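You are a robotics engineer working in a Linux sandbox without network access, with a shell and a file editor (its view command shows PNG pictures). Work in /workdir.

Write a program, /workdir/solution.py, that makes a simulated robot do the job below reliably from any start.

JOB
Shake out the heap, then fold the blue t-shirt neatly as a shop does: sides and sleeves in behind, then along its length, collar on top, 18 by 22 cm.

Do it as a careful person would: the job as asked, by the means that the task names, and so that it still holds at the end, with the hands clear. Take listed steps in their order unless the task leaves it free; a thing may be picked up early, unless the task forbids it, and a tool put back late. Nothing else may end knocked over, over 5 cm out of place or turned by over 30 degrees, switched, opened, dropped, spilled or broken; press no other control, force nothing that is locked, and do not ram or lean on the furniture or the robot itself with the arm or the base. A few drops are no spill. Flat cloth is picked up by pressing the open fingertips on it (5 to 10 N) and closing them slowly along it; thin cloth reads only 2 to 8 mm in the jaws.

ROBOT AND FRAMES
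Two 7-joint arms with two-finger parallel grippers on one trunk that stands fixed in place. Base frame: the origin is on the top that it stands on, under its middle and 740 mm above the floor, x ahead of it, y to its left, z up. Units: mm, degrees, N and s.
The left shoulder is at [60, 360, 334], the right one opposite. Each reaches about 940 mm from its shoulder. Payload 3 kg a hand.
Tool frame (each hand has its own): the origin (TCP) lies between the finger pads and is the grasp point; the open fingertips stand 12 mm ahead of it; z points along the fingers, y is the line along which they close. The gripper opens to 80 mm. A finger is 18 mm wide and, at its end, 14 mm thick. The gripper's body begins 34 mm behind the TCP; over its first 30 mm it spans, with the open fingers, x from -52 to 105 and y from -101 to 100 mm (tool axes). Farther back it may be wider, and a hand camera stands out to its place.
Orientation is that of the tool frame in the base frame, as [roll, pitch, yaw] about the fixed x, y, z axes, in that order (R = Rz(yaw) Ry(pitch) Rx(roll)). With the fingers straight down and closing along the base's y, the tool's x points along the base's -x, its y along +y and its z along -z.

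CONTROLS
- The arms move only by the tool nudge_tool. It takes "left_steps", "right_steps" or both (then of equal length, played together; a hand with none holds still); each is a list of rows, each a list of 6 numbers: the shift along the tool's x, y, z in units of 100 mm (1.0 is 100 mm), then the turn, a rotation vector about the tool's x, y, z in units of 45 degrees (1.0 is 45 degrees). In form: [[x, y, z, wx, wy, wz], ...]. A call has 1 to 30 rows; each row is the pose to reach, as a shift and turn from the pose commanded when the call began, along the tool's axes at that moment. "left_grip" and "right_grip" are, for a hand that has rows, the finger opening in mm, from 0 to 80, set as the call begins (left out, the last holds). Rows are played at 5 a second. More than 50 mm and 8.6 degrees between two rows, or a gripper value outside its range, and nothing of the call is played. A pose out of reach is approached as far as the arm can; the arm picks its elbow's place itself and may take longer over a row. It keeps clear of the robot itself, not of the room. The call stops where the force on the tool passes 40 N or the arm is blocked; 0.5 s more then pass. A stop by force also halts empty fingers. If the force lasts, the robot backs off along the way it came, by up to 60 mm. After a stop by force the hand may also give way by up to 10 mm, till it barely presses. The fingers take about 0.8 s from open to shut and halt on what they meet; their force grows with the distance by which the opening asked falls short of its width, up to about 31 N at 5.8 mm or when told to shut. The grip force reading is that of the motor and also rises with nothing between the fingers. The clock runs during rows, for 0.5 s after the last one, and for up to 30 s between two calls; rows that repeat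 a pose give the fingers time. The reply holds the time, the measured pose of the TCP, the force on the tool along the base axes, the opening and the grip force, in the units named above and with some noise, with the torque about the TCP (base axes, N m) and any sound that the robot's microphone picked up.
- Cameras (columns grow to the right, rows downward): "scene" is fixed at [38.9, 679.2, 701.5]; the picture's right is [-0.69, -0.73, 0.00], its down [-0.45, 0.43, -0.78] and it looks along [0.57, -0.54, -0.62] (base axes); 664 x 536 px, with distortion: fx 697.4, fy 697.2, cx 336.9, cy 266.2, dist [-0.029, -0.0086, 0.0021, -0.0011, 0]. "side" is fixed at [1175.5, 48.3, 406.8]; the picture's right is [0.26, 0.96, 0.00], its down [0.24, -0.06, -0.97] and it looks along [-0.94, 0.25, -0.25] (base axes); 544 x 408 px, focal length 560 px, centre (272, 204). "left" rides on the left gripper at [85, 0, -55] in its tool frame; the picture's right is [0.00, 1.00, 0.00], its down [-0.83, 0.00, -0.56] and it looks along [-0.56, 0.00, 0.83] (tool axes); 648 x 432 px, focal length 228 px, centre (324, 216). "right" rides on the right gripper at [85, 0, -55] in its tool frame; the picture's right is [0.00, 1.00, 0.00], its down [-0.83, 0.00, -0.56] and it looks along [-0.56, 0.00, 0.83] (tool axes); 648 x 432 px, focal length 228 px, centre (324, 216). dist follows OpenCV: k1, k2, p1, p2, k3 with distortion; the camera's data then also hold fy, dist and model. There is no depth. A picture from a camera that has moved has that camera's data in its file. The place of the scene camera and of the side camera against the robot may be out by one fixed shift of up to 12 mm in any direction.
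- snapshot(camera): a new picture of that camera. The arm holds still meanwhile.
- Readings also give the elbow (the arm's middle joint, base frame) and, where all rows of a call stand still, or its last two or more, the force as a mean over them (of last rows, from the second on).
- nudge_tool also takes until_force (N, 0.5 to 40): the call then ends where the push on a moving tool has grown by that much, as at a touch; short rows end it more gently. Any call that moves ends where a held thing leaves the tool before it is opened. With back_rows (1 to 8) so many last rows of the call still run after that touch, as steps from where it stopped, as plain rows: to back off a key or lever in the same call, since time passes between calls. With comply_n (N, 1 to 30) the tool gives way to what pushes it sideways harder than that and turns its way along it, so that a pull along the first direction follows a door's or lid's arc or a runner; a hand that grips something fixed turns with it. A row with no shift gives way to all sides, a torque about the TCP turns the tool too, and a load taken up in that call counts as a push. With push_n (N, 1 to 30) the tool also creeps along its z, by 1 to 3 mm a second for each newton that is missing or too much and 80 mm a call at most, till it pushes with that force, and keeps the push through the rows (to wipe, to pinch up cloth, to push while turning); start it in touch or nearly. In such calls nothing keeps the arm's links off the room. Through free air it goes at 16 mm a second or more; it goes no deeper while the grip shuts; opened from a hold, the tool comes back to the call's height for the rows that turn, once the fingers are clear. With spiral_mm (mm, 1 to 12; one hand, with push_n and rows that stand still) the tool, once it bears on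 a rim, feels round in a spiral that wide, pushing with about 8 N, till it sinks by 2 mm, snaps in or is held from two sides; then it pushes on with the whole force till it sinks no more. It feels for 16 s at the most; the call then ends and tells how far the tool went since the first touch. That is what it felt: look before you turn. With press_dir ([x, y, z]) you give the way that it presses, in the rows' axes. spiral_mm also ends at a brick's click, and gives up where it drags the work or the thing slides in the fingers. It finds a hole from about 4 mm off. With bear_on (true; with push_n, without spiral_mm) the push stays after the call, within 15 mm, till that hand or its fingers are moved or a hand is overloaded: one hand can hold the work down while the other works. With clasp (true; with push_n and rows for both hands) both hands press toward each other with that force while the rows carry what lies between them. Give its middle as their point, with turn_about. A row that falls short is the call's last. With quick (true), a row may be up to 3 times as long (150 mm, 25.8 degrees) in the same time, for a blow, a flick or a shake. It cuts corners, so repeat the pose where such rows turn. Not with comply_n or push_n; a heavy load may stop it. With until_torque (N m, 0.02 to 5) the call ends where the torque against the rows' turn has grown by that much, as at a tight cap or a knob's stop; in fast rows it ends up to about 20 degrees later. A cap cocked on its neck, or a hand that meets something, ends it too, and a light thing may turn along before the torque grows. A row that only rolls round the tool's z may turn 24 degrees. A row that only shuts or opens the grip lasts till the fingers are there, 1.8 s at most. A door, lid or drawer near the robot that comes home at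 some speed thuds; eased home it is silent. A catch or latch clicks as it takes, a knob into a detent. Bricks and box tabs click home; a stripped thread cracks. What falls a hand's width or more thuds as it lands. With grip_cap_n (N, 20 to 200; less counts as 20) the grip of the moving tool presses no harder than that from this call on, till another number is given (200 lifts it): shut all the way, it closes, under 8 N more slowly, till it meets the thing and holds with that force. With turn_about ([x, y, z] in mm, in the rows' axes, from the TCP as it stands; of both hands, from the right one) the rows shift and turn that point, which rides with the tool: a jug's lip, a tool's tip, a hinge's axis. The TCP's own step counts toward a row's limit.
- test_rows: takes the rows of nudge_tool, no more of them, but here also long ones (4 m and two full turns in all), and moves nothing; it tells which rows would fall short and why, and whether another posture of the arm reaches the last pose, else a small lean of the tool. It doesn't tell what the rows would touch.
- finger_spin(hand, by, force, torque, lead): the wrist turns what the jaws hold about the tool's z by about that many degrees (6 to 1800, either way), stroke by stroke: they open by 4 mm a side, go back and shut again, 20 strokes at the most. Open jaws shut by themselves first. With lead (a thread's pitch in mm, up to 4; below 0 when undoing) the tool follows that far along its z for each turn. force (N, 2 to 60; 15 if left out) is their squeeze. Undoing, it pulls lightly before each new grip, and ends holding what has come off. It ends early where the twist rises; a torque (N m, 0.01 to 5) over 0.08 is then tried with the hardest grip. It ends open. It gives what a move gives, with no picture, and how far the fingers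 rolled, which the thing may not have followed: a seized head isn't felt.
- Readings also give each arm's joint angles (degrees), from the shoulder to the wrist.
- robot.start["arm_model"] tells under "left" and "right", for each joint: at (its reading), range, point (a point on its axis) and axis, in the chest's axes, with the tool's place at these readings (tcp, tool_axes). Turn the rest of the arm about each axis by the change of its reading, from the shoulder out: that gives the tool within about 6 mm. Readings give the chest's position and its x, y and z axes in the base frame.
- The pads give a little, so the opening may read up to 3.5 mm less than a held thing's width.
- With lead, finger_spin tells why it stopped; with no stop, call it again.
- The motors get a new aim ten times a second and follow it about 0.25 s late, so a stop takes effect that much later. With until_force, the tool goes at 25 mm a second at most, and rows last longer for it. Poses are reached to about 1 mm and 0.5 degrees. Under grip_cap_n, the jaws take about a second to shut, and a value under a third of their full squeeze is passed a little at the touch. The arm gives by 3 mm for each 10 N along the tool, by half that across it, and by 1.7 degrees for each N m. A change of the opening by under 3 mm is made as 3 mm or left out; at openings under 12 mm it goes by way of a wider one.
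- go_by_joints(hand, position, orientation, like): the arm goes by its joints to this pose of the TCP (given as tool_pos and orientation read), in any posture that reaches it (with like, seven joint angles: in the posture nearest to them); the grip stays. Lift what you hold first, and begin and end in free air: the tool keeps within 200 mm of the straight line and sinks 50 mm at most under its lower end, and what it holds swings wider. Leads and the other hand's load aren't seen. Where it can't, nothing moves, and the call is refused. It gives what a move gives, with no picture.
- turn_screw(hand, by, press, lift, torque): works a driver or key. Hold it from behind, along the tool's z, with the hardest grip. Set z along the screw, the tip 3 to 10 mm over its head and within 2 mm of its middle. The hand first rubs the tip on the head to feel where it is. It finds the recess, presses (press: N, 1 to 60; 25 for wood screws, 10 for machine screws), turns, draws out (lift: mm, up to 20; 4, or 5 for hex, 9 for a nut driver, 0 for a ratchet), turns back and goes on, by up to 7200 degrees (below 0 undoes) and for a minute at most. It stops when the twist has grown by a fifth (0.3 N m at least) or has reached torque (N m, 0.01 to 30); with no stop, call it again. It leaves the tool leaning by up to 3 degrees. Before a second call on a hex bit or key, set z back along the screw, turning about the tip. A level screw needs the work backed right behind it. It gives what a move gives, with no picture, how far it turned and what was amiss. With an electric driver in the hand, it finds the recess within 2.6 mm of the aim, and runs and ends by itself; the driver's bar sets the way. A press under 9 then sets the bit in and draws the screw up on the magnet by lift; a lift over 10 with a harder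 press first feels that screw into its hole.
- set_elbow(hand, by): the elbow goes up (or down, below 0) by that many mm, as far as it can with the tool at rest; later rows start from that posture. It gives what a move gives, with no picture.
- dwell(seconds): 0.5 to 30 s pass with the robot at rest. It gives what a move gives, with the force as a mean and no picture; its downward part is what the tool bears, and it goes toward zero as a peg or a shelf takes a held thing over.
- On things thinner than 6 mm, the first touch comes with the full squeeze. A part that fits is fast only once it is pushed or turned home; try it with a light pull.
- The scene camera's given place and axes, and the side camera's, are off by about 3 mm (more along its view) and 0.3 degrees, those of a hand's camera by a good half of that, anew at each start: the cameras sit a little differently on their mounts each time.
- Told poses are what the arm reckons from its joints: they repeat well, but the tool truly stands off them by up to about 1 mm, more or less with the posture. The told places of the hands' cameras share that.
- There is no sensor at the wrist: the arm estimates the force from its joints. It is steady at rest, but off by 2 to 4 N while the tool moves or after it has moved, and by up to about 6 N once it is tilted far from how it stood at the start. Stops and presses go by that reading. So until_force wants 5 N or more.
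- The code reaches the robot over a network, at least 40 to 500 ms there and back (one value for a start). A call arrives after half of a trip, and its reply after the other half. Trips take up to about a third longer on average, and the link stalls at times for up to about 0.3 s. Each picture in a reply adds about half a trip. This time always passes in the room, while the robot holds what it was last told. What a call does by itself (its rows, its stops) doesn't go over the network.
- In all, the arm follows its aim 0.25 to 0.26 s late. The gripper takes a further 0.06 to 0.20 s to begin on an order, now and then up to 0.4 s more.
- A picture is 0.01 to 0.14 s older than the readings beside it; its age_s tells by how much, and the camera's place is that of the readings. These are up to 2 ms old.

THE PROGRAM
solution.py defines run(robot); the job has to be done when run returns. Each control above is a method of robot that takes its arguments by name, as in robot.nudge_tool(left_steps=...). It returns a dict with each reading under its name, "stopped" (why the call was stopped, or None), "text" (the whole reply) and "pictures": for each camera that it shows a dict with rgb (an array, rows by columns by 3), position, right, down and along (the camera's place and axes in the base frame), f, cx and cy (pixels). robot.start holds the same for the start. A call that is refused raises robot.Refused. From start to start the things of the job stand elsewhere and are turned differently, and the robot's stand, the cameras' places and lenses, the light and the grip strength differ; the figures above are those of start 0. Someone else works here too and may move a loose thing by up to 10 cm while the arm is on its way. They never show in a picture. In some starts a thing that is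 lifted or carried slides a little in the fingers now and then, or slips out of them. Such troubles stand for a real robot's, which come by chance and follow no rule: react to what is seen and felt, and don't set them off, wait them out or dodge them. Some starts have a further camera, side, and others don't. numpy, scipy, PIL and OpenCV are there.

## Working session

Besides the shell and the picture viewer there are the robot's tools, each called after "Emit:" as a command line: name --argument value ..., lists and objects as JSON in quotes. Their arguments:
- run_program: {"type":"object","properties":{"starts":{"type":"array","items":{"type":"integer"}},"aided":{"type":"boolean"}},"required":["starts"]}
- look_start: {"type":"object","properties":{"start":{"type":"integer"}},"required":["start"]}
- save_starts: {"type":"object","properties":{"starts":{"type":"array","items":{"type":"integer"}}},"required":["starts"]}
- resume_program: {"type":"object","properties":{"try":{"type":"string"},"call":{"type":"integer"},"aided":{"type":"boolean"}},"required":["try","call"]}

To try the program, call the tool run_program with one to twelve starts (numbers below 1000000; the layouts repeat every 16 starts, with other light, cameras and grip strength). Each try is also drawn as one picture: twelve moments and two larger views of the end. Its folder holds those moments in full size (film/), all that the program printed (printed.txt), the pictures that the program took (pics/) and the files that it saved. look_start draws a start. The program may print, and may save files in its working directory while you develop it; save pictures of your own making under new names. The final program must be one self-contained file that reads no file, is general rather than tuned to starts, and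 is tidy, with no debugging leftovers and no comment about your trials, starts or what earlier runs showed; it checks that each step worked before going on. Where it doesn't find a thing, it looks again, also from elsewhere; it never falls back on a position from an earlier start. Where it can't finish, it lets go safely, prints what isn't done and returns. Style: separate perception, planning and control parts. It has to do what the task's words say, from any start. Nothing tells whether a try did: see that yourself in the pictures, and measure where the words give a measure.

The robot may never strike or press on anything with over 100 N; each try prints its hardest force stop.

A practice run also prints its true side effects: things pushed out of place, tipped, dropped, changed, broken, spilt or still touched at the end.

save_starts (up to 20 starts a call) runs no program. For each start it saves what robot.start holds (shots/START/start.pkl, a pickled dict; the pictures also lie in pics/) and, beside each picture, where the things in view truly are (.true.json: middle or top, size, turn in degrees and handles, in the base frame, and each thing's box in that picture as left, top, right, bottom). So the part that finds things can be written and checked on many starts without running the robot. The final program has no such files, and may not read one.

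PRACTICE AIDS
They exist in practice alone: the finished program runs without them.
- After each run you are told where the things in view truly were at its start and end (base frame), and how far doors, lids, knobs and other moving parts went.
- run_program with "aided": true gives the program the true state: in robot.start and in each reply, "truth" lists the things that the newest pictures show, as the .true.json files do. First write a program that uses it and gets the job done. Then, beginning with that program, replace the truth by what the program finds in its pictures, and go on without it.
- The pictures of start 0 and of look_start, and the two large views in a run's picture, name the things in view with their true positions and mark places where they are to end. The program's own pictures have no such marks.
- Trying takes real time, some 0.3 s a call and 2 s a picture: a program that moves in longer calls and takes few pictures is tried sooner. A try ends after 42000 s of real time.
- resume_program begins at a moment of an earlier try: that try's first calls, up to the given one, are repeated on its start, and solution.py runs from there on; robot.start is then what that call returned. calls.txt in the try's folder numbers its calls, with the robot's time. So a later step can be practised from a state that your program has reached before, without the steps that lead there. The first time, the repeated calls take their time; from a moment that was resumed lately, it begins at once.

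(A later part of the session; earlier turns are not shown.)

View /workdir/v/a.png

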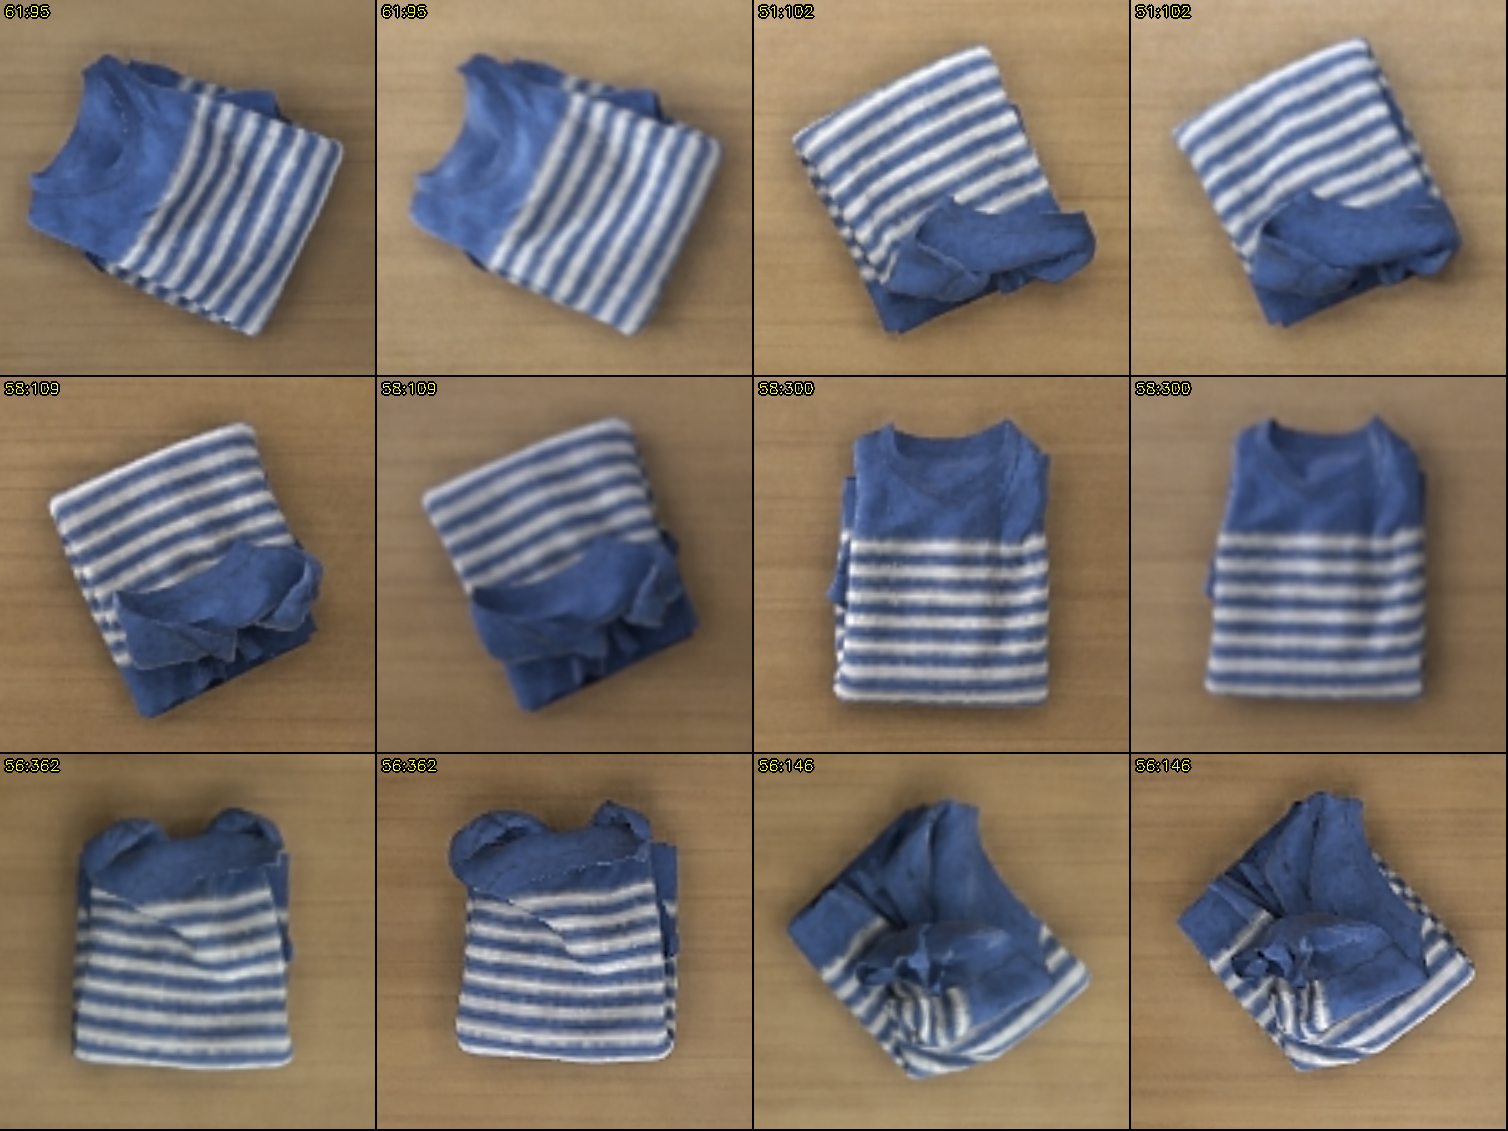

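View /workdir/runs/008_start61/film.png

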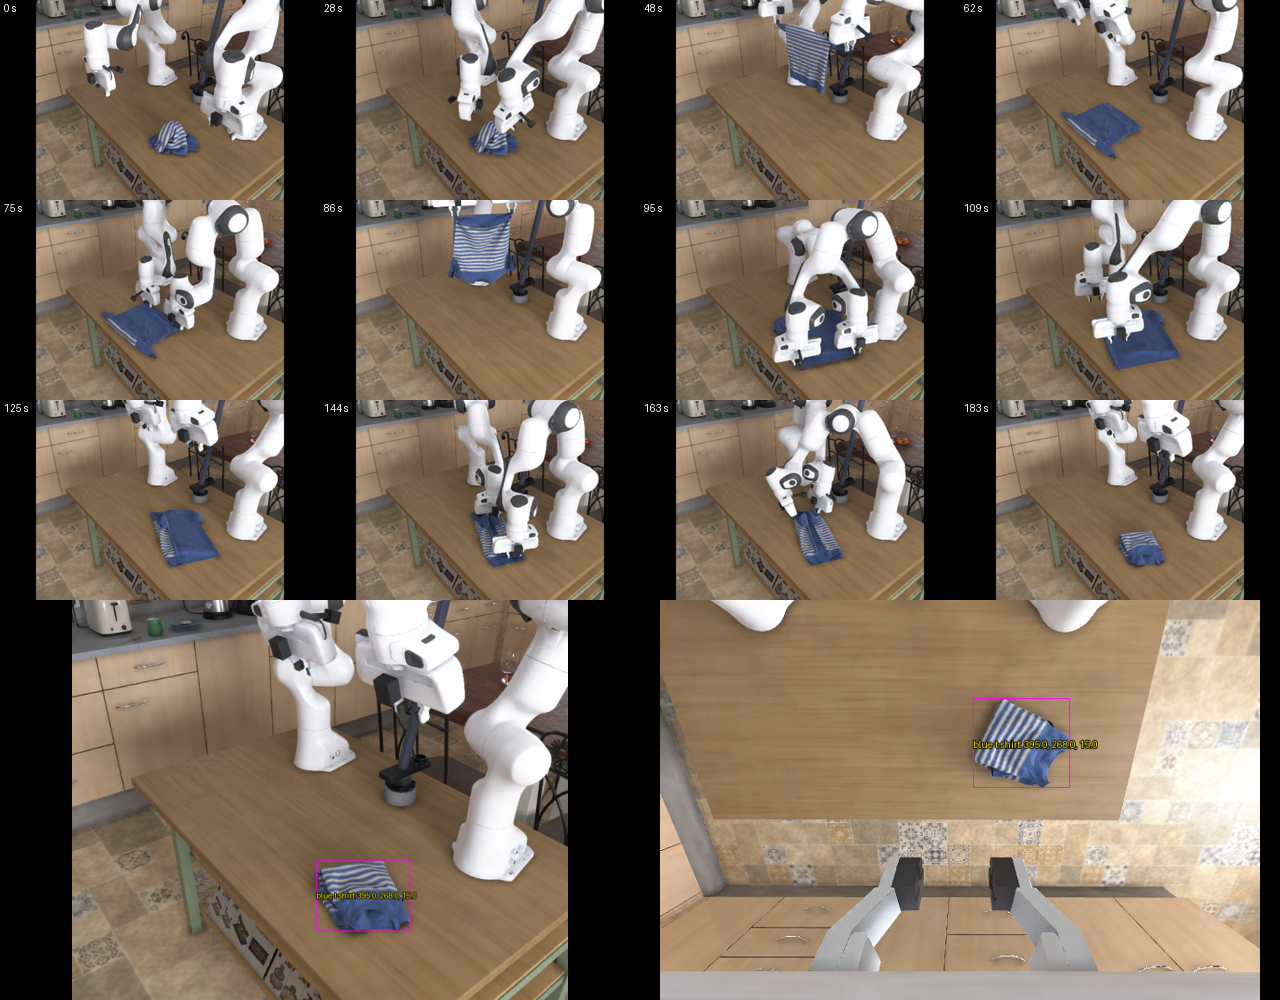

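```bash
cd /workdir/dev; ls -la; cat build.sh; wc -l p*.py shim.py fake2.py; cat p1_head.py
```

```text
total 172
drwxr-xr-x 2 agent agent  4096 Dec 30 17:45 .
drwxr-xr-x 8 agent agent  4096 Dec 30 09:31 ..
-rw-r--r-- 1 agent agent  3877 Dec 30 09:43 base.py
-rw-r--r-- 1 agent agent  5063 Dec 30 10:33 base2.py
-rw-r--r-- 1 agent agent    98 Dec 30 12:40 build.sh
-rw-r--r-- 1 agent agent  1398 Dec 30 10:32 chk.py
-rw-r--r-- 1 agent agent   692 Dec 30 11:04 draw.py
-rw-r--r-- 1 agent agent   744 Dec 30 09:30 e1.py
-rw-r--r-- 1 agent agent   268 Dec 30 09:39 e2.py
-rw-r--r-- 1 agent agent  2721 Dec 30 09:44 e3.py
-rw-r--r-- 1 agent agent  1444 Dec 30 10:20 e4.py
-rw-r--r-- 1 agent agent  3138 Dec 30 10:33 e5.py
-rw-r--r-- 1 agent agent  1504 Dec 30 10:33 fake.py
-rw-r--r-- 1 agent agent  5951 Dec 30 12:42 fake2.py
-rw-r--r-- 1 agent agent   337 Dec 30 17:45 fin.py
-rw-r--r-- 1 agent agent  1946 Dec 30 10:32 kin.py
-rw-r--r-- 1 agent agent   998 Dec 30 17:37 looks.py
-rw-r--r-- 1 agent agent  2010 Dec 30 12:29 p1_head.py
-rw-r--r-- 1 agent agent 12465 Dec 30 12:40 p2_perc.py
-rw-r--r-- 1 agent agent  7275 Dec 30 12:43 p3_arm.py
-rw-r--r-- 1 agent agent  9692 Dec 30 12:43 p4_plan.py
-rw-r--r-- 1 agent agent  5762 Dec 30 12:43 p5_ctl.py
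-rw-r--r-- 1 agent agent  7646 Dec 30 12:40 p6_job.py
-rw-r--r-- 1 agent agent  1211 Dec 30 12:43 shim.py
-rw-r--r-- 1 agent agent   910 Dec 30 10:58 show.py
-rw-r--r-- 1 agent agent  1272 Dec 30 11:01 t1.py
-rw-r--r-- 1 agent agent  1244 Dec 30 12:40 t2.py
-rw-r--r-- 1 agent agent  1057 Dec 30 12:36 t3.py
-rw-r--r-- 1 agent agent  1026 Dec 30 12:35 t4.py
-rw-r--r-- 1 agent agent   827 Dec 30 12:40 t5.py
-rw-r--r-- 1 agent agent  1158 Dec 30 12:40 t6.py
-rw-r--r-- 1 agent agent  2390 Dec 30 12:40 tabs.pkl
-rw-r--r-- 1 agent agent  1371 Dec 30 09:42 viz.py
cd /workdir/dev; cat p1_head.py p2_perc.py p3_arm.py p4_plan.py p5_ctl.py p6_job.py > /tmp/all.py
   72 p1_head.py
  284 p2_perc.py
  146 p3_arm.py
  210 p4_plan.py
  137 p5_ctl.py
  193 p6_job.py
   25 shim.py
   86 fake2.py
 1153 total
"""Shake out a heaped t-shirt and fold it shop style with two arms.

The shirt is opened by two corners of its outline, taken up again by the hem, shaken and laid
on its striped front. Both sides are folded onto the plain back, then the collar end is folded
over the hem. The hand cameras look at the result of every step before the next is chosen.

Lengths are in mm and angles in degrees, in the base frame. A tool pose is
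[x, y, z, yaw, tilt, roll]: with all angles zero the fingers point down and close along y.
A stance is the poses of the left and the right hand; a path is a series of stances.
"""
from dataclasses import dataclass
from itertools import combinations

import cv2
import numpy as np
from scipy import ndimage
from scipy.spatial.transform import Rotation

BOTH = (0, 1)
NAME = ("left", "right")
SIDE = (1.0, -1.0)
UP = np.array([0.0, 0.0, 1.0])

FOLDED_WIDTH, FOLDED_LENGTH = 180.0, 220.0
HEM_WIDTH, SHIRT_LENGTH, SLEEVE_SPAN = 315.0, 435.0, 420.0


# ---------------------------------------------------------------- geometry

def dot(a, b):
    return (a * b).sum(-1)


def norm(v):
    return np.linalg.norm(v, axis=-1)


def unit(v):
    return v / np.maximum(norm(v), 1e-9)[..., None]


def left_of(v):
    return np.stack([-v[..., 1], v[..., 0]], -1)


def heading(v):
    return np.degrees(np.arctan2(v[..., 1], v[..., 0]))


def direction(angle):
    return np.stack([np.cos(np.radians(angle)), np.sin(np.radians(angle))], -1)


def wrap(angle, period=360.0):
    return (angle + period / 2) % period - period / 2


@dataclass
class Frame:
    """Axes on the table: u runs from the hem to the collar, v to the left of it."""
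    origin: np.ndarray
    along: np.ndarray

    @property
    def across(self):
        return left_of(self.along)

    def to_base(self, uv):
        return self.origin + np.asarray(uv, float) @ np.array([self.along, self.across])

    def from_base(self, xy):
        return (np.asarray(xy, float) - self.origin) @ np.array([self.along, self.across]).T
```

```bash
cd /workdir/dev; cat p2_perc.py
```

```text
# ---------------------------------------------------------------- perception

CELL = 2.0
GRID = np.stack(np.meshgrid(np.arange(0, 1000, CELL), np.arange(-850, 850, CELL), indexing="ij"), -1)
FEET = np.array([[0, 0, 55], [60, 360, 80], [60, -360, 80]], float)  # x, y, radius of mast and arms
FINGER_ROW = 0.63  # share of a hand camera's rows that the gripper leaves free
STRIDE = 3.0  # between the points of an outline
BODY_ROWS = np.arange(25, 225, 10.0)  # heights over the hem at which the sides are straight


def blur(image, millimetres):
    return cv2.GaussianBlur(image.astype(np.float32), (0, 0), millimetres / CELL)


def disc(radius):
    size = 2 * int(round(radius / CELL)) + 1
    return cv2.getStructuringElement(cv2.MORPH_ELLIPSE, (size, size))


def grow(mask, radius):
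    return cv2.dilate(mask.astype(np.uint8), disc(radius)) > 0


def shrink(mask, radius):
    return ~grow(~mask, radius)


def sample(image, points):
    cells = np.round((np.asarray(points) - GRID[0, 0]) / CELL).astype(int)
    cells = np.clip(cells, 0, np.array(image.shape[:2]) - 1)
    return image[cells[..., 0], cells[..., 1]]


def foot_clearance(points):
    return (norm(points[..., None, :] - FEET[:, :2]) - FEET[:, 2]).min(-1)


class View:
    """A hand camera's picture, mapped onto a level plane just over the table."""

    def __init__(self, picture, height):
        rays = np.dstack([GRID, np.full(GRID.shape[:2], height)]) - picture["position"]
        depth = np.maximum(rays @ picture["along"], 1.0)
        column = picture["cx"] + picture["f"] * (rays @ picture["right"]) / depth
        row = picture["cy"] + picture["f"] * (rays @ picture["down"]) / depth
        rows, columns = picture["rgb"].shape[:2]
        self.seen = (column > 1) & (column < columns - 2) & (row > 1) & (row < FINGER_ROW * rows)
        rgb = cv2.remap(picture["rgb"], column.astype(np.float32), row.astype(np.float32), cv2.INTER_LINEAR)
        self.log = np.log(blur(rgb, 1.4) + 6)
        tint = self.log[..., 2] - self.log[..., 0]
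        warm = tint[self.seen]
        tint -= np.median(warm[warm < np.percentile(warm, 10) + 0.25])
        self.blue = self.seen & (tint > 0.75)
        pale = self.seen & (tint > 0.58) & grow(self.blue, 50)
        self.cloth = (self.seen & (tint > 0.42) & grow(pale, 8)) | (shrink(grow(pale, 12), 12) & (tint > 0.28))

    def stripes(self, shirt):
        """The white lines that only the shirt's front has."""
        red = self.log[..., 0]
        ground = red[self.blue & shirt]
        if not ground.size:
            return np.zeros_like(shirt)
        ridge = blur(red, 2) - blur(cv2.erode(red, disc(12)), 4)
        return shrink(shirt, 6) & self.seen & (red > np.median(ground) + 0.4) & (ridge > 0.35)


@dataclass
class Table:
    frame: Frame
    low: np.ndarray
    high: np.ndarray

    def margin(self, points):
        """How far points lie inside the table's edges."""
        uv = self.frame.from_base(points)
        return np.minimum(uv - self.low, self.high - uv).min(-1)


def find_table(pictures):
    """The rectangle in which two views agree when they are mapped onto the table's height."""
    first, second = (View(picture, 0.0) for picture in pictures)
    change = blur(first.log - second.log, 3)
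    mismatch = np.log(blur(np.abs(change - blur(change, 20)).mean(-1), 5) + 1e-4)
    known = shrink(first.seen & second.seen, 20) & ~grow(first.blue | second.blue, 45)
    known &= (foot_clearance(GRID) > 60) & (GRID[..., 0] > 120)
    if known.sum() < 20000:
        return None
    threshold = np.mean(np.percentile(mismatch[known], [15, 85]))
    known[::2] = known[:, ::2] = False
    points, vote = GRID[known], np.clip(threshold - mismatch[known], -0.3, 0.3)
    edges, middle = np.arange(-1400, 1401, 5.0), 280
    best, table = 0.0, None
    for angle in np.arange(0, 90, 1.0):
        frame = Frame(np.array([200.0, 0.0]), direction(angle))
        sums = np.histogram2d(*frame.from_base(points).T, (edges, edges), weights=vote)[0]
        sums = np.pad(sums.cumsum(0).cumsum(1), ((1, 0), (1, 0)))
        low, high = [middle - 30] * 2, [middle + 30] * 2
        for axis in (0, 1) * 3:
            band = sums.take(high[1 - axis], 1 - axis) - sums.take(low[1 - axis], 1 - axis)
            low[axis] = band[:middle].argmin()
            high[axis] = len(band) - 1 - band[:middle:-1].argmax()
        score = band[high[1]] - band[low[1]]
        if score > best:
            best, table = score, Table(frame, edges[low], edges[high])
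    return table


@dataclass
class Corner:
    index: int
    point: np.ndarray
    inward: np.ndarray
    turn: float
    striped: float


class Sight:
    """The shirt as it lies: its footprint, stripes, outline (anticlockwise) and corners."""

    def __init__(self, views, mask):
        self.mask = mask
        self.area = mask.sum() * CELL ** 2
        self.centre = GRID[mask].mean(0)
        self.stripes = grow(np.any([view.stripes(mask) for view in views], 0), 6)
        self.outline = self._trace()
        self.corners = self._corners()

    def _trace(self):
        contours = cv2.findContours(self.mask.astype(np.uint8), cv2.RETR_EXTERNAL, cv2.CHAIN_APPROX_NONE)[0]
        cells = max(contours, key=len)[:, 0]
        points = ndimage.gaussian_filter1d(GRID[cells[:, 1], cells[:, 0]], 1.0, axis=0, mode="wrap")
        if dot(left_of(points), np.roll(points, -1, 0)).sum() < 0:
            points = points[::-1]
        points = np.vstack([points, points[0]])
        run = np.r_[0, norm(np.diff(points, axis=0)).cumsum()]
        even = np.arange(0, run[-1], STRIDE)
        return np.stack([np.interp(even, run, column) for column in points.T], -1)

    def _corners(self, reach=9):
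        before = unit(self.outline - np.roll(self.outline, reach, 0))
        after = unit(np.roll(self.outline, -reach, 0) - self.outline)
        turn = np.degrees(np.arctan2(dot(left_of(before), after), dot(before, after)))
        peak = (turn == ndimage.maximum_filter1d(turn, 2 * reach + 1, mode="wrap")) & (turn > 38)
        return [self._corner(i, unit(after[i] - before[i]), turn[i]) for i in np.flatnonzero(peak)]

    def _corner(self, index, inward, turn):
        point = self.outline[index]
        return Corner(index, point, inward, turn, self.striped(point + np.outer(np.arange(8, 26, 2), inward)))

    def rim(self):
        """Places all round the outline, for a heap that has no corners to take."""
        return [self._corner(i, unit(self.centre - self.outline[i]), 0.0) for i in range(0, len(self.outline), 15)]

    def striped(self, points):
        """The share of these points that lie in the striped print."""
        return sample(self.stripes, points).mean()


def find_shirt(pictures, height=5.0):
    """The largest blue patch that all views show, or None."""
    views = [View(picture, height) for picture in pictures]
    mask = np.any([view.cloth for view in views], 0) & (foot_clearance(GRID) > 0)
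    mask &= np.all([ndimage.binary_fill_holes(view.cloth) | ~view.seen for view in views], 0)
    labels, count = ndimage.label(grow(shrink(mask, 3), 3))
    if not count:
        return None
    blue = np.any([view.blue for view in views], 0)
    sizes = ndimage.sum(blue, labels, np.arange(1, count + 1))
    if sizes.max() * CELL ** 2 < 4000:
        return None
    return Sight(views, ndimage.binary_fill_holes(labels == sizes.argmax() + 1))


def still_there(picture, sight, point):
    """Does a close view show cloth around this point, where the last look found it?"""
    view = View(picture, 5.0)
    expected = shrink(sight.mask, 5) & view.seen & (norm(GRID - point) < 35)
    return expected.sum() < 40 or view.cloth[expected].mean() > 0.7


@dataclass
class Hem:
    frame: Frame
    width: float
    corners: tuple  # at +v, at -v
    face_up: bool
    doubt: float


def find_hem(sight):
    """The stretch of the outline that is most like the hem: straight, plain, between two corners."""
    hems = []
    count = len(sight.outline)
    for first in sight.corners:
        for second in sight.corners:
            width = norm(second.point - first.point)
            steps = (second.index - first.index) % count
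            if not 0.82 * HEM_WIDTH < width < 1.11 * HEM_WIDTH or steps * STRIDE > 1.25 * width:
                continue
            edge = sight.outline[(first.index + np.arange(steps)) % count]
            frame = Frame((first.point + second.point) / 2, left_of(unit(second.point - first.point)))
            middle = edge[steps // 6:-steps // 6]
            body = middle + frame.along * np.arange(50, 95, 4)[:, None, None]
            doubt = (abs(width - HEM_WIDTH) / 22 + np.ptp(frame.from_base(edge)[:, 0]) / 16
                     + sum(max(72 - c.turn, c.turn - 115, 0) / 25 for c in (first, second))
                     + 4 * sight.striped(middle + 11 * frame.along)
                     + 4 * (1 - sample(sight.mask, body).mean()))
            hems.append(Hem(frame, width, (first, second), sight.striped(body) > 0.45, doubt))
    return min((hem for hem in hems if hem.doubt < 3.3), key=lambda hem: hem.doubt, default=None)


class Shape:
    """An outline in axes fitted to its long sides, with the origin in the middle of the hem.

    A guide (side, distances) fits the axes to one side alone, which is that far from the middle.
    """

    def __init__(self, sight, along, guide=None):
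        self.sight = sight
        self.frame = Frame(sight.centre, along)
        self.points = self.frame.from_base(sight.outline)
        self._shift(np.percentile(self.points[:, 0], 4), 0.0, 0.0)
        for _ in range(4):
            middles = guide[0] * (self.edges(guide[0]) - guide[1]) if guide else (self.edges(1) - self.edges(-1)) / 2
            half = len(BODY_ROWS) // 2
            slope = np.median(middles[half:] - middles[:half]) / (BODY_ROWS[half] - BODY_ROWS[0])
            hem = np.median([self.end(v, -1) for v in middles[0] + np.arange(-60, 61, 15)])
            self._shift(hem, np.median(middles - slope * BODY_ROWS), slope)
        self.length = self.points[:, 0].max()

    def _shift(self, u, v, slope):
        self.frame = Frame(self.frame.to_base([u, v]), unit(self.frame.along + slope * self.frame.across))
        self.points = self.frame.from_base(self.sight.outline)

    def edges(self, side):
        return np.array([self.edge(u, side) for u in BODY_ROWS])

    def edge(self, u, side):
        """How far the cloth reaches to one side (+1 or -1) at this height."""
        away = np.abs(self.points[:, 0] - u)
        return (side * self.points[away <= away.min() + STRIDE, 1]).max()

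    def end(self, v, way):
        """Where the cloth ends toward the collar (+1) or the hem (-1) on this line."""
        away = np.abs(self.points[:, 1] - v)
        return way * (way * self.points[away <= away.min() + STRIDE, 0]).max()

    def striped(self, us, vs):
        return self.sight.striped(self.frame.to_base(np.stack(np.meshgrid(us, vs), -1)))


def flat_faults(shape):
    """What keeps a shirt from lying open on its front; empty if it is ready to be folded."""
    shoulders = [shape.end(v, 1) for v in (-90, 90)]
    widths = shape.edges(1) + shape.edges(-1)
    checks = {
        "body not spread": widths.min() > 0.9 * HEM_WIDTH and widths.max() < 1.1 * HEM_WIDTH,
        "wrong length": abs(shape.length - SHIRT_LENGTH) < 28,
        "hem not straight": np.ptp([shape.end(v, -1) for v in np.linspace(-110, 110, 9)]) < 28,
        "shoulders not spread": min(shoulders) > SHIRT_LENGTH - 42 and np.ptp(shoulders) < 22,
        "sleeve underneath": min(shape.edge(320, side) for side in SIDE) > HEM_WIDTH / 2 + 10,
        "front showing": shape.striped(np.arange(50, 330, 4), np.arange(-110, 111, 4)) < 0.12,
    }
    return [fault for fault, fine in checks.items() if not fine]


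def package_faults(shape):
    """What keeps the folded shirt from being a neat package of the right size, collar on top."""
    width, length = package_size(shape)
    chest = shape.striped(np.arange(length - 70, length - 15, 3), np.arange(-55, 56, 3))
    checks = {
        "wrong width": abs(width - FOLDED_WIDTH) < 20,
        "wrong length": abs(length - FOLDED_LENGTH) < 22,
        "not square": shape.sight.area > 0.82 * width * length,
        "front not on top": chest > 0.3,
    }
    return [fault for fault, fine in checks.items() if not fine]


def package_size(shape):
    length, width = np.ptp(shape.points, axis=0)
    return width, length
```

```bash
cd /workdir/dev; cat p3_arm.py p4_plan.py
```

```text
# ---------------------------------------------------------------- planning: the arms

SHOULDERS = np.array([[60.0, 360.0, 334.0], [60.0, -360.0, 334.0]])
UPPER_ARM, FOREARM, WRIST_OFFSET, HAND_LENGTH = 326.6, 392.8, 88.0, 207.0
ARM_RADII = np.array([65, 65, 55, 55, 60, 55, 50, 32, 32, 32, 24, 30.0])
TRUNK = np.array([[0, 0, 30, 55], [25, 0, 100, 45], [-40, 0, 220, 25], [-65, 0, 340, 25], [-100, 0, 480, 25]]
                 + [[60, y, z, 75] for y in (-360, 360) for z in (40, 140, 240, 334)], float)
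FINGERS_DOWN = np.diag([-1.0, 1.0, -1.0])
PARKED = np.array([[350, 430, 430, 0, 0, 0], [350, -430, 430, 0, 0, 0]], float)
LEANS = np.array([(turn, tilt, 0) for turn in (0, -1, 1) for tilt in (0, -12, -24, 12)] + [(0, -36, 0)]
                 + [(0, tilt, roll) for tilt in (0, -20, 12) for roll in (-18, 18)], float)
LEAN_COST = np.abs(LEANS) @ [10, 0.4, 0.8]
ASKEW = (LEANS[:, 1] < -30) | (LEANS[:, 2] != 0)  # no good for a pinch
HOVER = 150.0
AMPLE = 25.0  # more slack than this is no better


def tool_axes(poses):
    angles = poses[..., [5, 4, 3]].reshape(-1, 3) * [1, -1, 1]
    axes = Rotation.from_euler("xyz", angles, degrees=True).as_matrix() @ FINGERS_DOWN
    return axes.reshape(poses.shape[:-1] + (3, 3))


def unwound(hand, point, yaw):
    """This yaw, counted within the range that the wrist has over this point."""
    middle = heading(point - SHOULDERS[hand]) - 45 * SIDE[hand]
    return middle + wrap(yaw - middle)


def gap(a, a_radii, b, b_radii):
    """The least distance between two sets of balls."""
    squares = dot(a, a)[..., :, None] + dot(b, b)[..., None, :] - 2 * a @ b.swapaxes(-1, -2)
    return (np.sqrt(np.abs(squares)) - a_radii[:, None] - b_radii).min((-1, -2))


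def posture(hand, poses):
    """Balls that cover the arm, elbow up, and its slack: how far it is from its nearest limit."""
    shoulder, point = SHOULDERS[hand], poses[..., :3]
    x, y, z = np.moveaxis(tool_axes(poses), -1, 0)
    head = point - HAND_LENGTH * z
    ahead = unit((head - shoulder) * [1, 1, 0])
    forearm = np.zeros_like(ahead)
    for _ in range(3):
        lean = forearm + 0.8 * ahead
        out = unit(lean - dot(lean, z)[..., None] * z)
        wrist = head - WRIST_OFFSET * out
        span, line = norm(wrist - shoulder), unit(wrist - shoulder)
        base = np.clip(span, 200.0, 715.0)[..., None]
        foot = (UPPER_ARM ** 2 - FOREARM ** 2 + base ** 2) / (2 * base)
        rise = unit(UP - line[..., 2:] * line)
        elbow = shoulder + foot * line + np.sqrt(UPPER_ARM ** 2 - foot ** 2) * rise
        limb = unit(wrist - elbow)
        forearm = unit(limb - 0.215 * np.cross(np.cross(line, rise), limb))
    bend = np.degrees(np.arctan2(dot(forearm, out), dot(forearm, z)))
    turned = poses[..., 3] - heading(point - shoulder)
    twist = SIDE[hand] * (turned + wrap(np.degrees(np.arctan2(-dot(out, y), -dot(out, x))) - turned))
    palm = point - 66 * z
    balls = np.stack([(shoulder + elbow) / 2, elbow, (2 * elbow + wrist) / 3, (elbow + 2 * wrist) / 3, wrist, head,
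                      point - 130 * z, palm, palm + 72 * y, palm - 72 * y, point + 88 * x - 57 * z, point - 15 * z], -2)
    trunk = gap(balls[..., 3:, :], ARM_RADII[3:], TRUNK[:, :3], TRUNK[:, 3])
    twist_left = np.minimum(155 - np.abs(twist + 42), 172 - np.abs(SIDE[hand] * turned + 45))
    return balls, np.min([span - 225, 710 - span, 2 * (bend + 33), 2 * twist_left, trunk - 15], 0)


def stance_slack(left, right):
    """The slack of both arms together, which includes the room between them."""
    (left_balls, left_slack), (right_balls, right_slack) = posture(0, left), posture(1, right)
    room = gap(left_balls, ARM_RADII, right_balls, ARM_RADII) - 25
    return np.minimum(np.minimum(left_slack, right_slack), room)


def divide(path, step, turn=8.0):
    """The stances after a path's first, filled in so that none is far from the one before."""
    rows = []
    for a, b in zip(path[:-1], path[1:]):
        count = max(norm((b - a)[:, :3]).max() / step, norm((b - a)[:, 3:]).max() / turn, 1)
        rows.extend(np.linspace(a, b, int(np.ceil(count)) + 1)[1:])
    return np.array(rows)


def route(start, goal):
    """A way through free air: straight, one hand after the other, or round by the sides."""
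    ways = []
    for via in ([], [PARKED], [np.array([PARKED[0], start[1]]), PARKED], [np.array([start[0], PARKED[1]]), PARKED]):
        last = via[-1] if via else start
        for middle in ([], [np.array([goal[0], last[1]])], [np.array([last[0], goal[1]])]):
            way = [*via, *middle, goal]
            rows = divide([start, *way], 40.0)
            ways.append((min(stance_slack(rows[:, 0], rows[:, 1]).min(), 15.0) - 0.1 * len(rows), way))
    return max(ways, key=lambda entry: entry[0])[1]


@dataclass
class Track:
    """What one hand does with the cloth, from the pinch to the release."""
    points: np.ndarray
    closing: np.ndarray  # heading of the line along which the fingers close, at each point
    freedom: float  # by how much that heading may be missed
    inward: np.ndarray  # into the cloth at the pinch
    heaped: bool = False  # the hand camera should stay off the cloth


@dataclass
class Plan:
    path: np.ndarray  # hover, pinch, the way with the cloth, retreat
    inward: dict  # for each hand that pinches
    slack: float
    merit: float


def choices(hand, track, count):
    """The poses in which a hand could follow a track, by half-turn, waypoint and lean."""
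    poses = np.zeros((2, count + 2, len(LEANS), 6))
    if track is None:
        return poses + PARKED[hand]
    points, closing = np.pad(track.points, ((1, 1), (0, 0)), "edge"), np.pad(track.closing, 1, "edge")
    points[[0, -1], 2] = HOVER
    first = unwound(hand, points[0], closing[0] + np.array([-90.0, 90.0]))
    poses[..., :3] = points[:, None]
    poses[..., 3] = np.add.outer(first, closing - closing[0])[..., None] + track.freedom * LEANS[:, 0]
    poses[..., 4:] = LEANS[:, 1:]
    poses[:, 1, ASKEW] = poses[:, 1, :1]
    return poses


def assign(first, second=None):
    """The best way to give one or two tracks to the hands."""
    plans = []
    count = len(first.points)
    steps = np.arange(count + 2)
    for tracks in ((first, second), (second, first)):
        left, right = (choices(hand, tracks[hand], count) for hand in BOTH)
        slack = stance_slack(left[:, None, :, :, None], right[None, :, :, None, :]).reshape(2, 2, count + 2, -1)
        merit = 3 * np.minimum(slack, AMPLE) - np.add.outer(LEAN_COST, LEAN_COST).ravel()
        inward = {hand: tracks[hand].inward for hand in BOTH if tracks[hand]}
        for i, j in np.ndindex(2, 2):
            best = merit[i, j].argmax(-1)
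            path = np.stack([left[i, steps, best // len(LEANS)], right[j, steps, best % len(LEANS)]], 1)
            effort = 0.03 * np.abs(path[0, :, 3]).sum() + 0.02 * norm(path[1, :, :3] - SHOULDERS)[list(inward)].sum()
            effort += sum(25 * dot(tool_axes(path[1, hand])[:2, 0], inward[hand]) + 25
                          for hand in inward if tracks[hand].heaped)
            merits = merit[i, j, steps, best]
            plans.append(Plan(path, inward, slack[i, j, steps, best].min(), (merits.min() + merits.mean()) / 2 - effort))
    return max(plans, key=lambda plan: plan.merit)


# ---------------------------------------------------------------- planning: the cloth

MIDDLE = np.array([410.0, 0.0])  # both arms work well around here
TOUCH = 27.0  # tool height from which the fingers feel their way down
INSET = 13.0  # of a pinch from the cloth's edge
CREASE = FOLDED_WIDTH / 2 + 2  # a side fold comes to lie a little inside its line
HEM_GRIP = HEM_WIDTH - 38
RISE = 5  # waypoints from the pinch up to where the shirt hangs
FLAT_SHIRT = np.array([(u, side * v) for side in (1, -1) for u, v in
                       ((0, 0), (0, 80), (0, 160), (130, 160), (260, 205), (350, 220), (405, 165), (440, 60))], float)
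HALF_OPEN_SHIRT = np.array([(u, side * v) for side in (1, -1) for u, v in
                            ((0, 0), (0, 220), (140, 180), (280, 165), (290, 0))], float)


def look_stance(spot):
    """Both cameras look down on this spot, or as near to it as the arms reach."""
    for share in np.linspace(0, 1, 21):
        x, y = spot + share * (MIDDLE - spot)
        stance = np.array([[max(x + 50, 340), y + 150 * side, 520, 0, -18, 0] for side in SIDE])
        if stance_slack(*stance) > 15:
            break
    return stance


def survey_stance(x):
    return np.array([[x, 200 * side, 620, 0, -14, 0] for side in SIDE], float)


def arc(start, shift, closing, end_height, freedom=20.0):
    """Turn a piece of cloth over, along a half ellipse that keeps it slack."""
    angles = np.radians(np.arange(0, 181, 30))
    ground = start + np.outer(1 - np.cos(angles), shift) / 2
    heights = np.linspace(TOUCH, end_height, len(angles)) + 0.4 * norm(shift) * np.sin(angles)
    return Track(np.column_stack([ground, heights]), np.full(len(angles), heading(closing)), freedom, unit(shift))


def side_track(frame, side, u, reach):
    """Bring the edge that reaches out this far at u over the crease line."""
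    overhang = reach - CREASE
    travel = 2 * (overhang - INSET) if overhang > 45 else 2 * overhang
    return arc(frame.to_base([u, side * (reach - INSET)]), -side * travel * frame.across, frame.across, 28.0)


def side_tracks(shape, side):
    """For the lower and the upper half: a track for whatever still reaches over the crease line."""
    beyond = shape.points[side * shape.points[:, 1] > CREASE + 9]
    tracks = []
    for part, slant in ((beyond[beyond[:, 0] < 200], -0.35), (beyond[beyond[:, 0] >= 200], 0.35)):
        if len(part) > 2:
            if (side * part[:, 1]).max() < CREASE + 45:
                slant = 0.0
            u = max(part[(part @ [slant, side]).argmax(), 0], 16.0)
            tracks.append(side_track(shape.frame, side, u, max(shape.edge(u, side), CREASE + 9)))
    return tracks


def plan_side(tracks):
    plan = assign(*tracks)
    if plan.slack > 0 or len(tracks) == 1:
        return plan
    return assign(max(tracks, key=lambda track: norm(track.points[-1] - track.points[0])))


def length_track(frame, length, u, v):
    """Carry a shoulder over so that the collar comes to lie above the hem."""
    return arc(frame.to_base([u, v]), (length - 2 * u) * frame.along, frame.along, 42.0, 15.0)


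def plan_length(shape):
    lines = [side * (FOLDED_WIDTH / 2 - 18) for side in SIDE]
    return assign(*[length_track(shape.frame, shape.length, shape.end(v, 1) - INSET, v) for v in lines])


def fold_slack(frame):
    """The slack that the arms will have in folding a shirt that lies flat here."""
    folds = [(side_track(frame, side, 16, HEM_WIDTH / 2), side_track(frame, side, 340, SLEEVE_SPAN / 2)) for side in SIDE]
    folds.append([length_track(frame, SHIRT_LENGTH, SHIRT_LENGTH - 30, side * (FOLDED_WIDTH / 2 - 18)) for side in SIDE])
    return min(assign(*tracks).slack for tracks in folds)


def regrip_slack(frame):
    """The slack that the arms will have in taking the hem of a shirt that lies half open here."""
    spots = [np.append(frame.to_base([250, side * HEM_GRIP / 2]), TOUCH) for side in SIDE]
    return assign(*[Track(spot[None], heading(frame.across)[None], 20.0, frame.along) for spot in spots]).slack


@dataclass
class Place:
    frame: Frame
    centre: np.ndarray
    merit: float


def find_places(table, footprint, next_slack):
    """For each direction, the best place on the table to lay this footprint for the next step."""
    grid = np.stack(np.meshgrid(np.arange(250, 500, 8.0), np.arange(-200, 201, 40.0)), -1)
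    middle = np.array([footprint[:, 0].max() / 2, 0.0])
    places = []
    for angle in heading(table.frame.along) + np.arange(0, 360, 22.5):
        points = grid[..., None, :] + Frame(np.zeros(2), direction(angle)).to_base(footprint - middle)
        margins = np.minimum(table.margin(points), foot_clearance(points) - 15).min(-1)
        merits = 2 * np.minimum(margins - 8, 0) - norm(grid - MIDDLE) / 12
        best = Place(None, None, -150.0)
        for line in np.argsort(-merits.max(-1)):
            centre, merit = grid[line, merits[line].argmax()], merits[line].max()
            if merit > best.merit + 3 and margins[line].max() > -15:
                frame = Frame(centre - middle[0] * direction(angle), direction(angle))
                merit += 3 * min(next_slack(frame) - 15, 0)
                best = max(best, Place(frame, centre, merit), key=lambda place: place.merit)
        if best.frame:
            places.append(best)
    return sorted(places, key=lambda place: -place.merit)


@dataclass
class Pinch:
    point: np.ndarray
    closing: float
    inward: np.ndarray
    heaped: bool


def lay_tracks(pinches, frame, width, drop, hang_height, closing, freedom):
    """Lift by two pinches, hang the shirt over its far end's place and draw it out toward u = 0.

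    The first pinch ends at +v. In the air the fingers close at the given angle to the held edge.
    """
    edge = pinches[0].point - pinches[1].point
    turn = wrap(heading(frame.across) - heading(edge))
    share = np.r_[0, np.linspace(0, 1, RISE)]
    lifts = np.r_[TOUCH, np.linspace(80, hang_height, RISE)]
    centre = (pinches[0].point + pinches[1].point) / 2
    centres = centre + np.outer(share, frame.to_base([drop, 0]) - centre)
    descent = np.array([(drop, hang_height), *np.linspace((drop - 20, drop - 30), (60, 60), 4), (15, TOUCH)])
    tracks = []
    for pinch, side in zip(pinches, SIDE):
        rising = centres + side * norm(edge) / 2 * direction(heading(edge) + turn * share)
        sinking = frame.to_base([(u, side * width / 2) for u in descent[:, 0]])
        points = np.vstack([np.column_stack([rising, lifts]), np.column_stack([sinking, descent[:, 1]])])
        twist = turn + wrap(heading(edge) + closing - pinch.closing, 180.0)
        closings = pinch.closing + twist * np.r_[share, np.ones(len(descent))]
        tracks.append(Track(points, closings, freedom, pinch.inward, pinch.heaped))
    return tracks


def best_lay(places, options):
    """The best of the plans that options(frame) offers for these places, with its place."""
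    best = (None, None, -np.inf)
    for place in places:
        if place.merit + 3 * AMPLE < best[2] + 15:
            break
        for tracks in options(place.frame):
            plan = assign(*tracks)
            merit = place.merit + plan.merit - abs(tracks[0].closing[-1] - tracks[0].closing[0]) / 15
            if plan.slack > 0 and merit > best[2]:
                best = (plan, place, merit)
    return best[:2]


def plan_hem_lay(hem, places):
    """Lay the shirt on its front by the hem; if the front is up, the corners change sides."""
    pinches = []
    for corner, side in zip(hem.corners, SIDE):
        inward = hem.frame.along - side * hem.frame.across
        pinches.append(Pinch(corner.point + INSET * inward, heading(hem.frame.across), unit(inward), False))
    if hem.face_up:
        pinches.reverse()
    return best_lay(places, lambda frame: [lay_tracks(pinches, frame, HEM_GRIP, SHIRT_LENGTH - 5, 560.0, 0.0, 20.0)])


def corner_pinch(corner):
    return Pinch(corner.point + INSET * corner.inward, heading(corner.inward) + 90, corner.inward, True)


def corner_pairs(sight, last_held):
    """Pairs of corners to open the shirt by, best first: far apart, sharp, plain and not just tried."""
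    pairs = []
    for pair in combinations(sight.corners, 2):
        points = np.array([corner.point for corner in pair])
        distance = norm(points[0] - points[1])
        merit = min(distance, 450) + sum(min(corner.turn, 100) - 120 * corner.striped for corner in pair)
        if last_held is not None and norm(points[:, None] - last_held).min(-1).max() < 70:
            merit -= 400
        if distance > 150:
            pairs.append((merit, pair))
    return [pair for _, pair in sorted(pairs, key=lambda entry: -entry[0])]


def plan_spread(corners, places):
    pinches = [corner_pinch(corner) for corner in corners]
    width = max(norm(pinches[0].point - pinches[1].point), SLEEVE_SPAN - 2 * INSET)
    return best_lay(places, lambda frame: [lay_tracks(order, frame, width, 290.0, 470.0, 90.0, 30.0)
                                           for order in (pinches, pinches[::-1])])


def plan_drag(corners):
    """Draw one of these corners toward the middle, where both hands reach it."""
    plans = []
    for corner in corners:
        pinch = corner_pinch(corner)
        way = MIDDLE - pinch.point
        shift = 150 * unit(unit(way) - 0.7 * corner.inward)
        ground = pinch.point + np.outer([0, 0.1, 0.9, 1], shift)
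        points = np.column_stack([ground, [TOUCH, 50, 50, 30]])
        plan = assign(Track(points, np.full(4, pinch.closing), 30.0, pinch.inward, True))
        if plan.slack > 0:
            plans.append((dot(unit(way), corner.inward), plan))
    return min(plans, key=lambda entry: entry[0], default=(0, None))[1]
```

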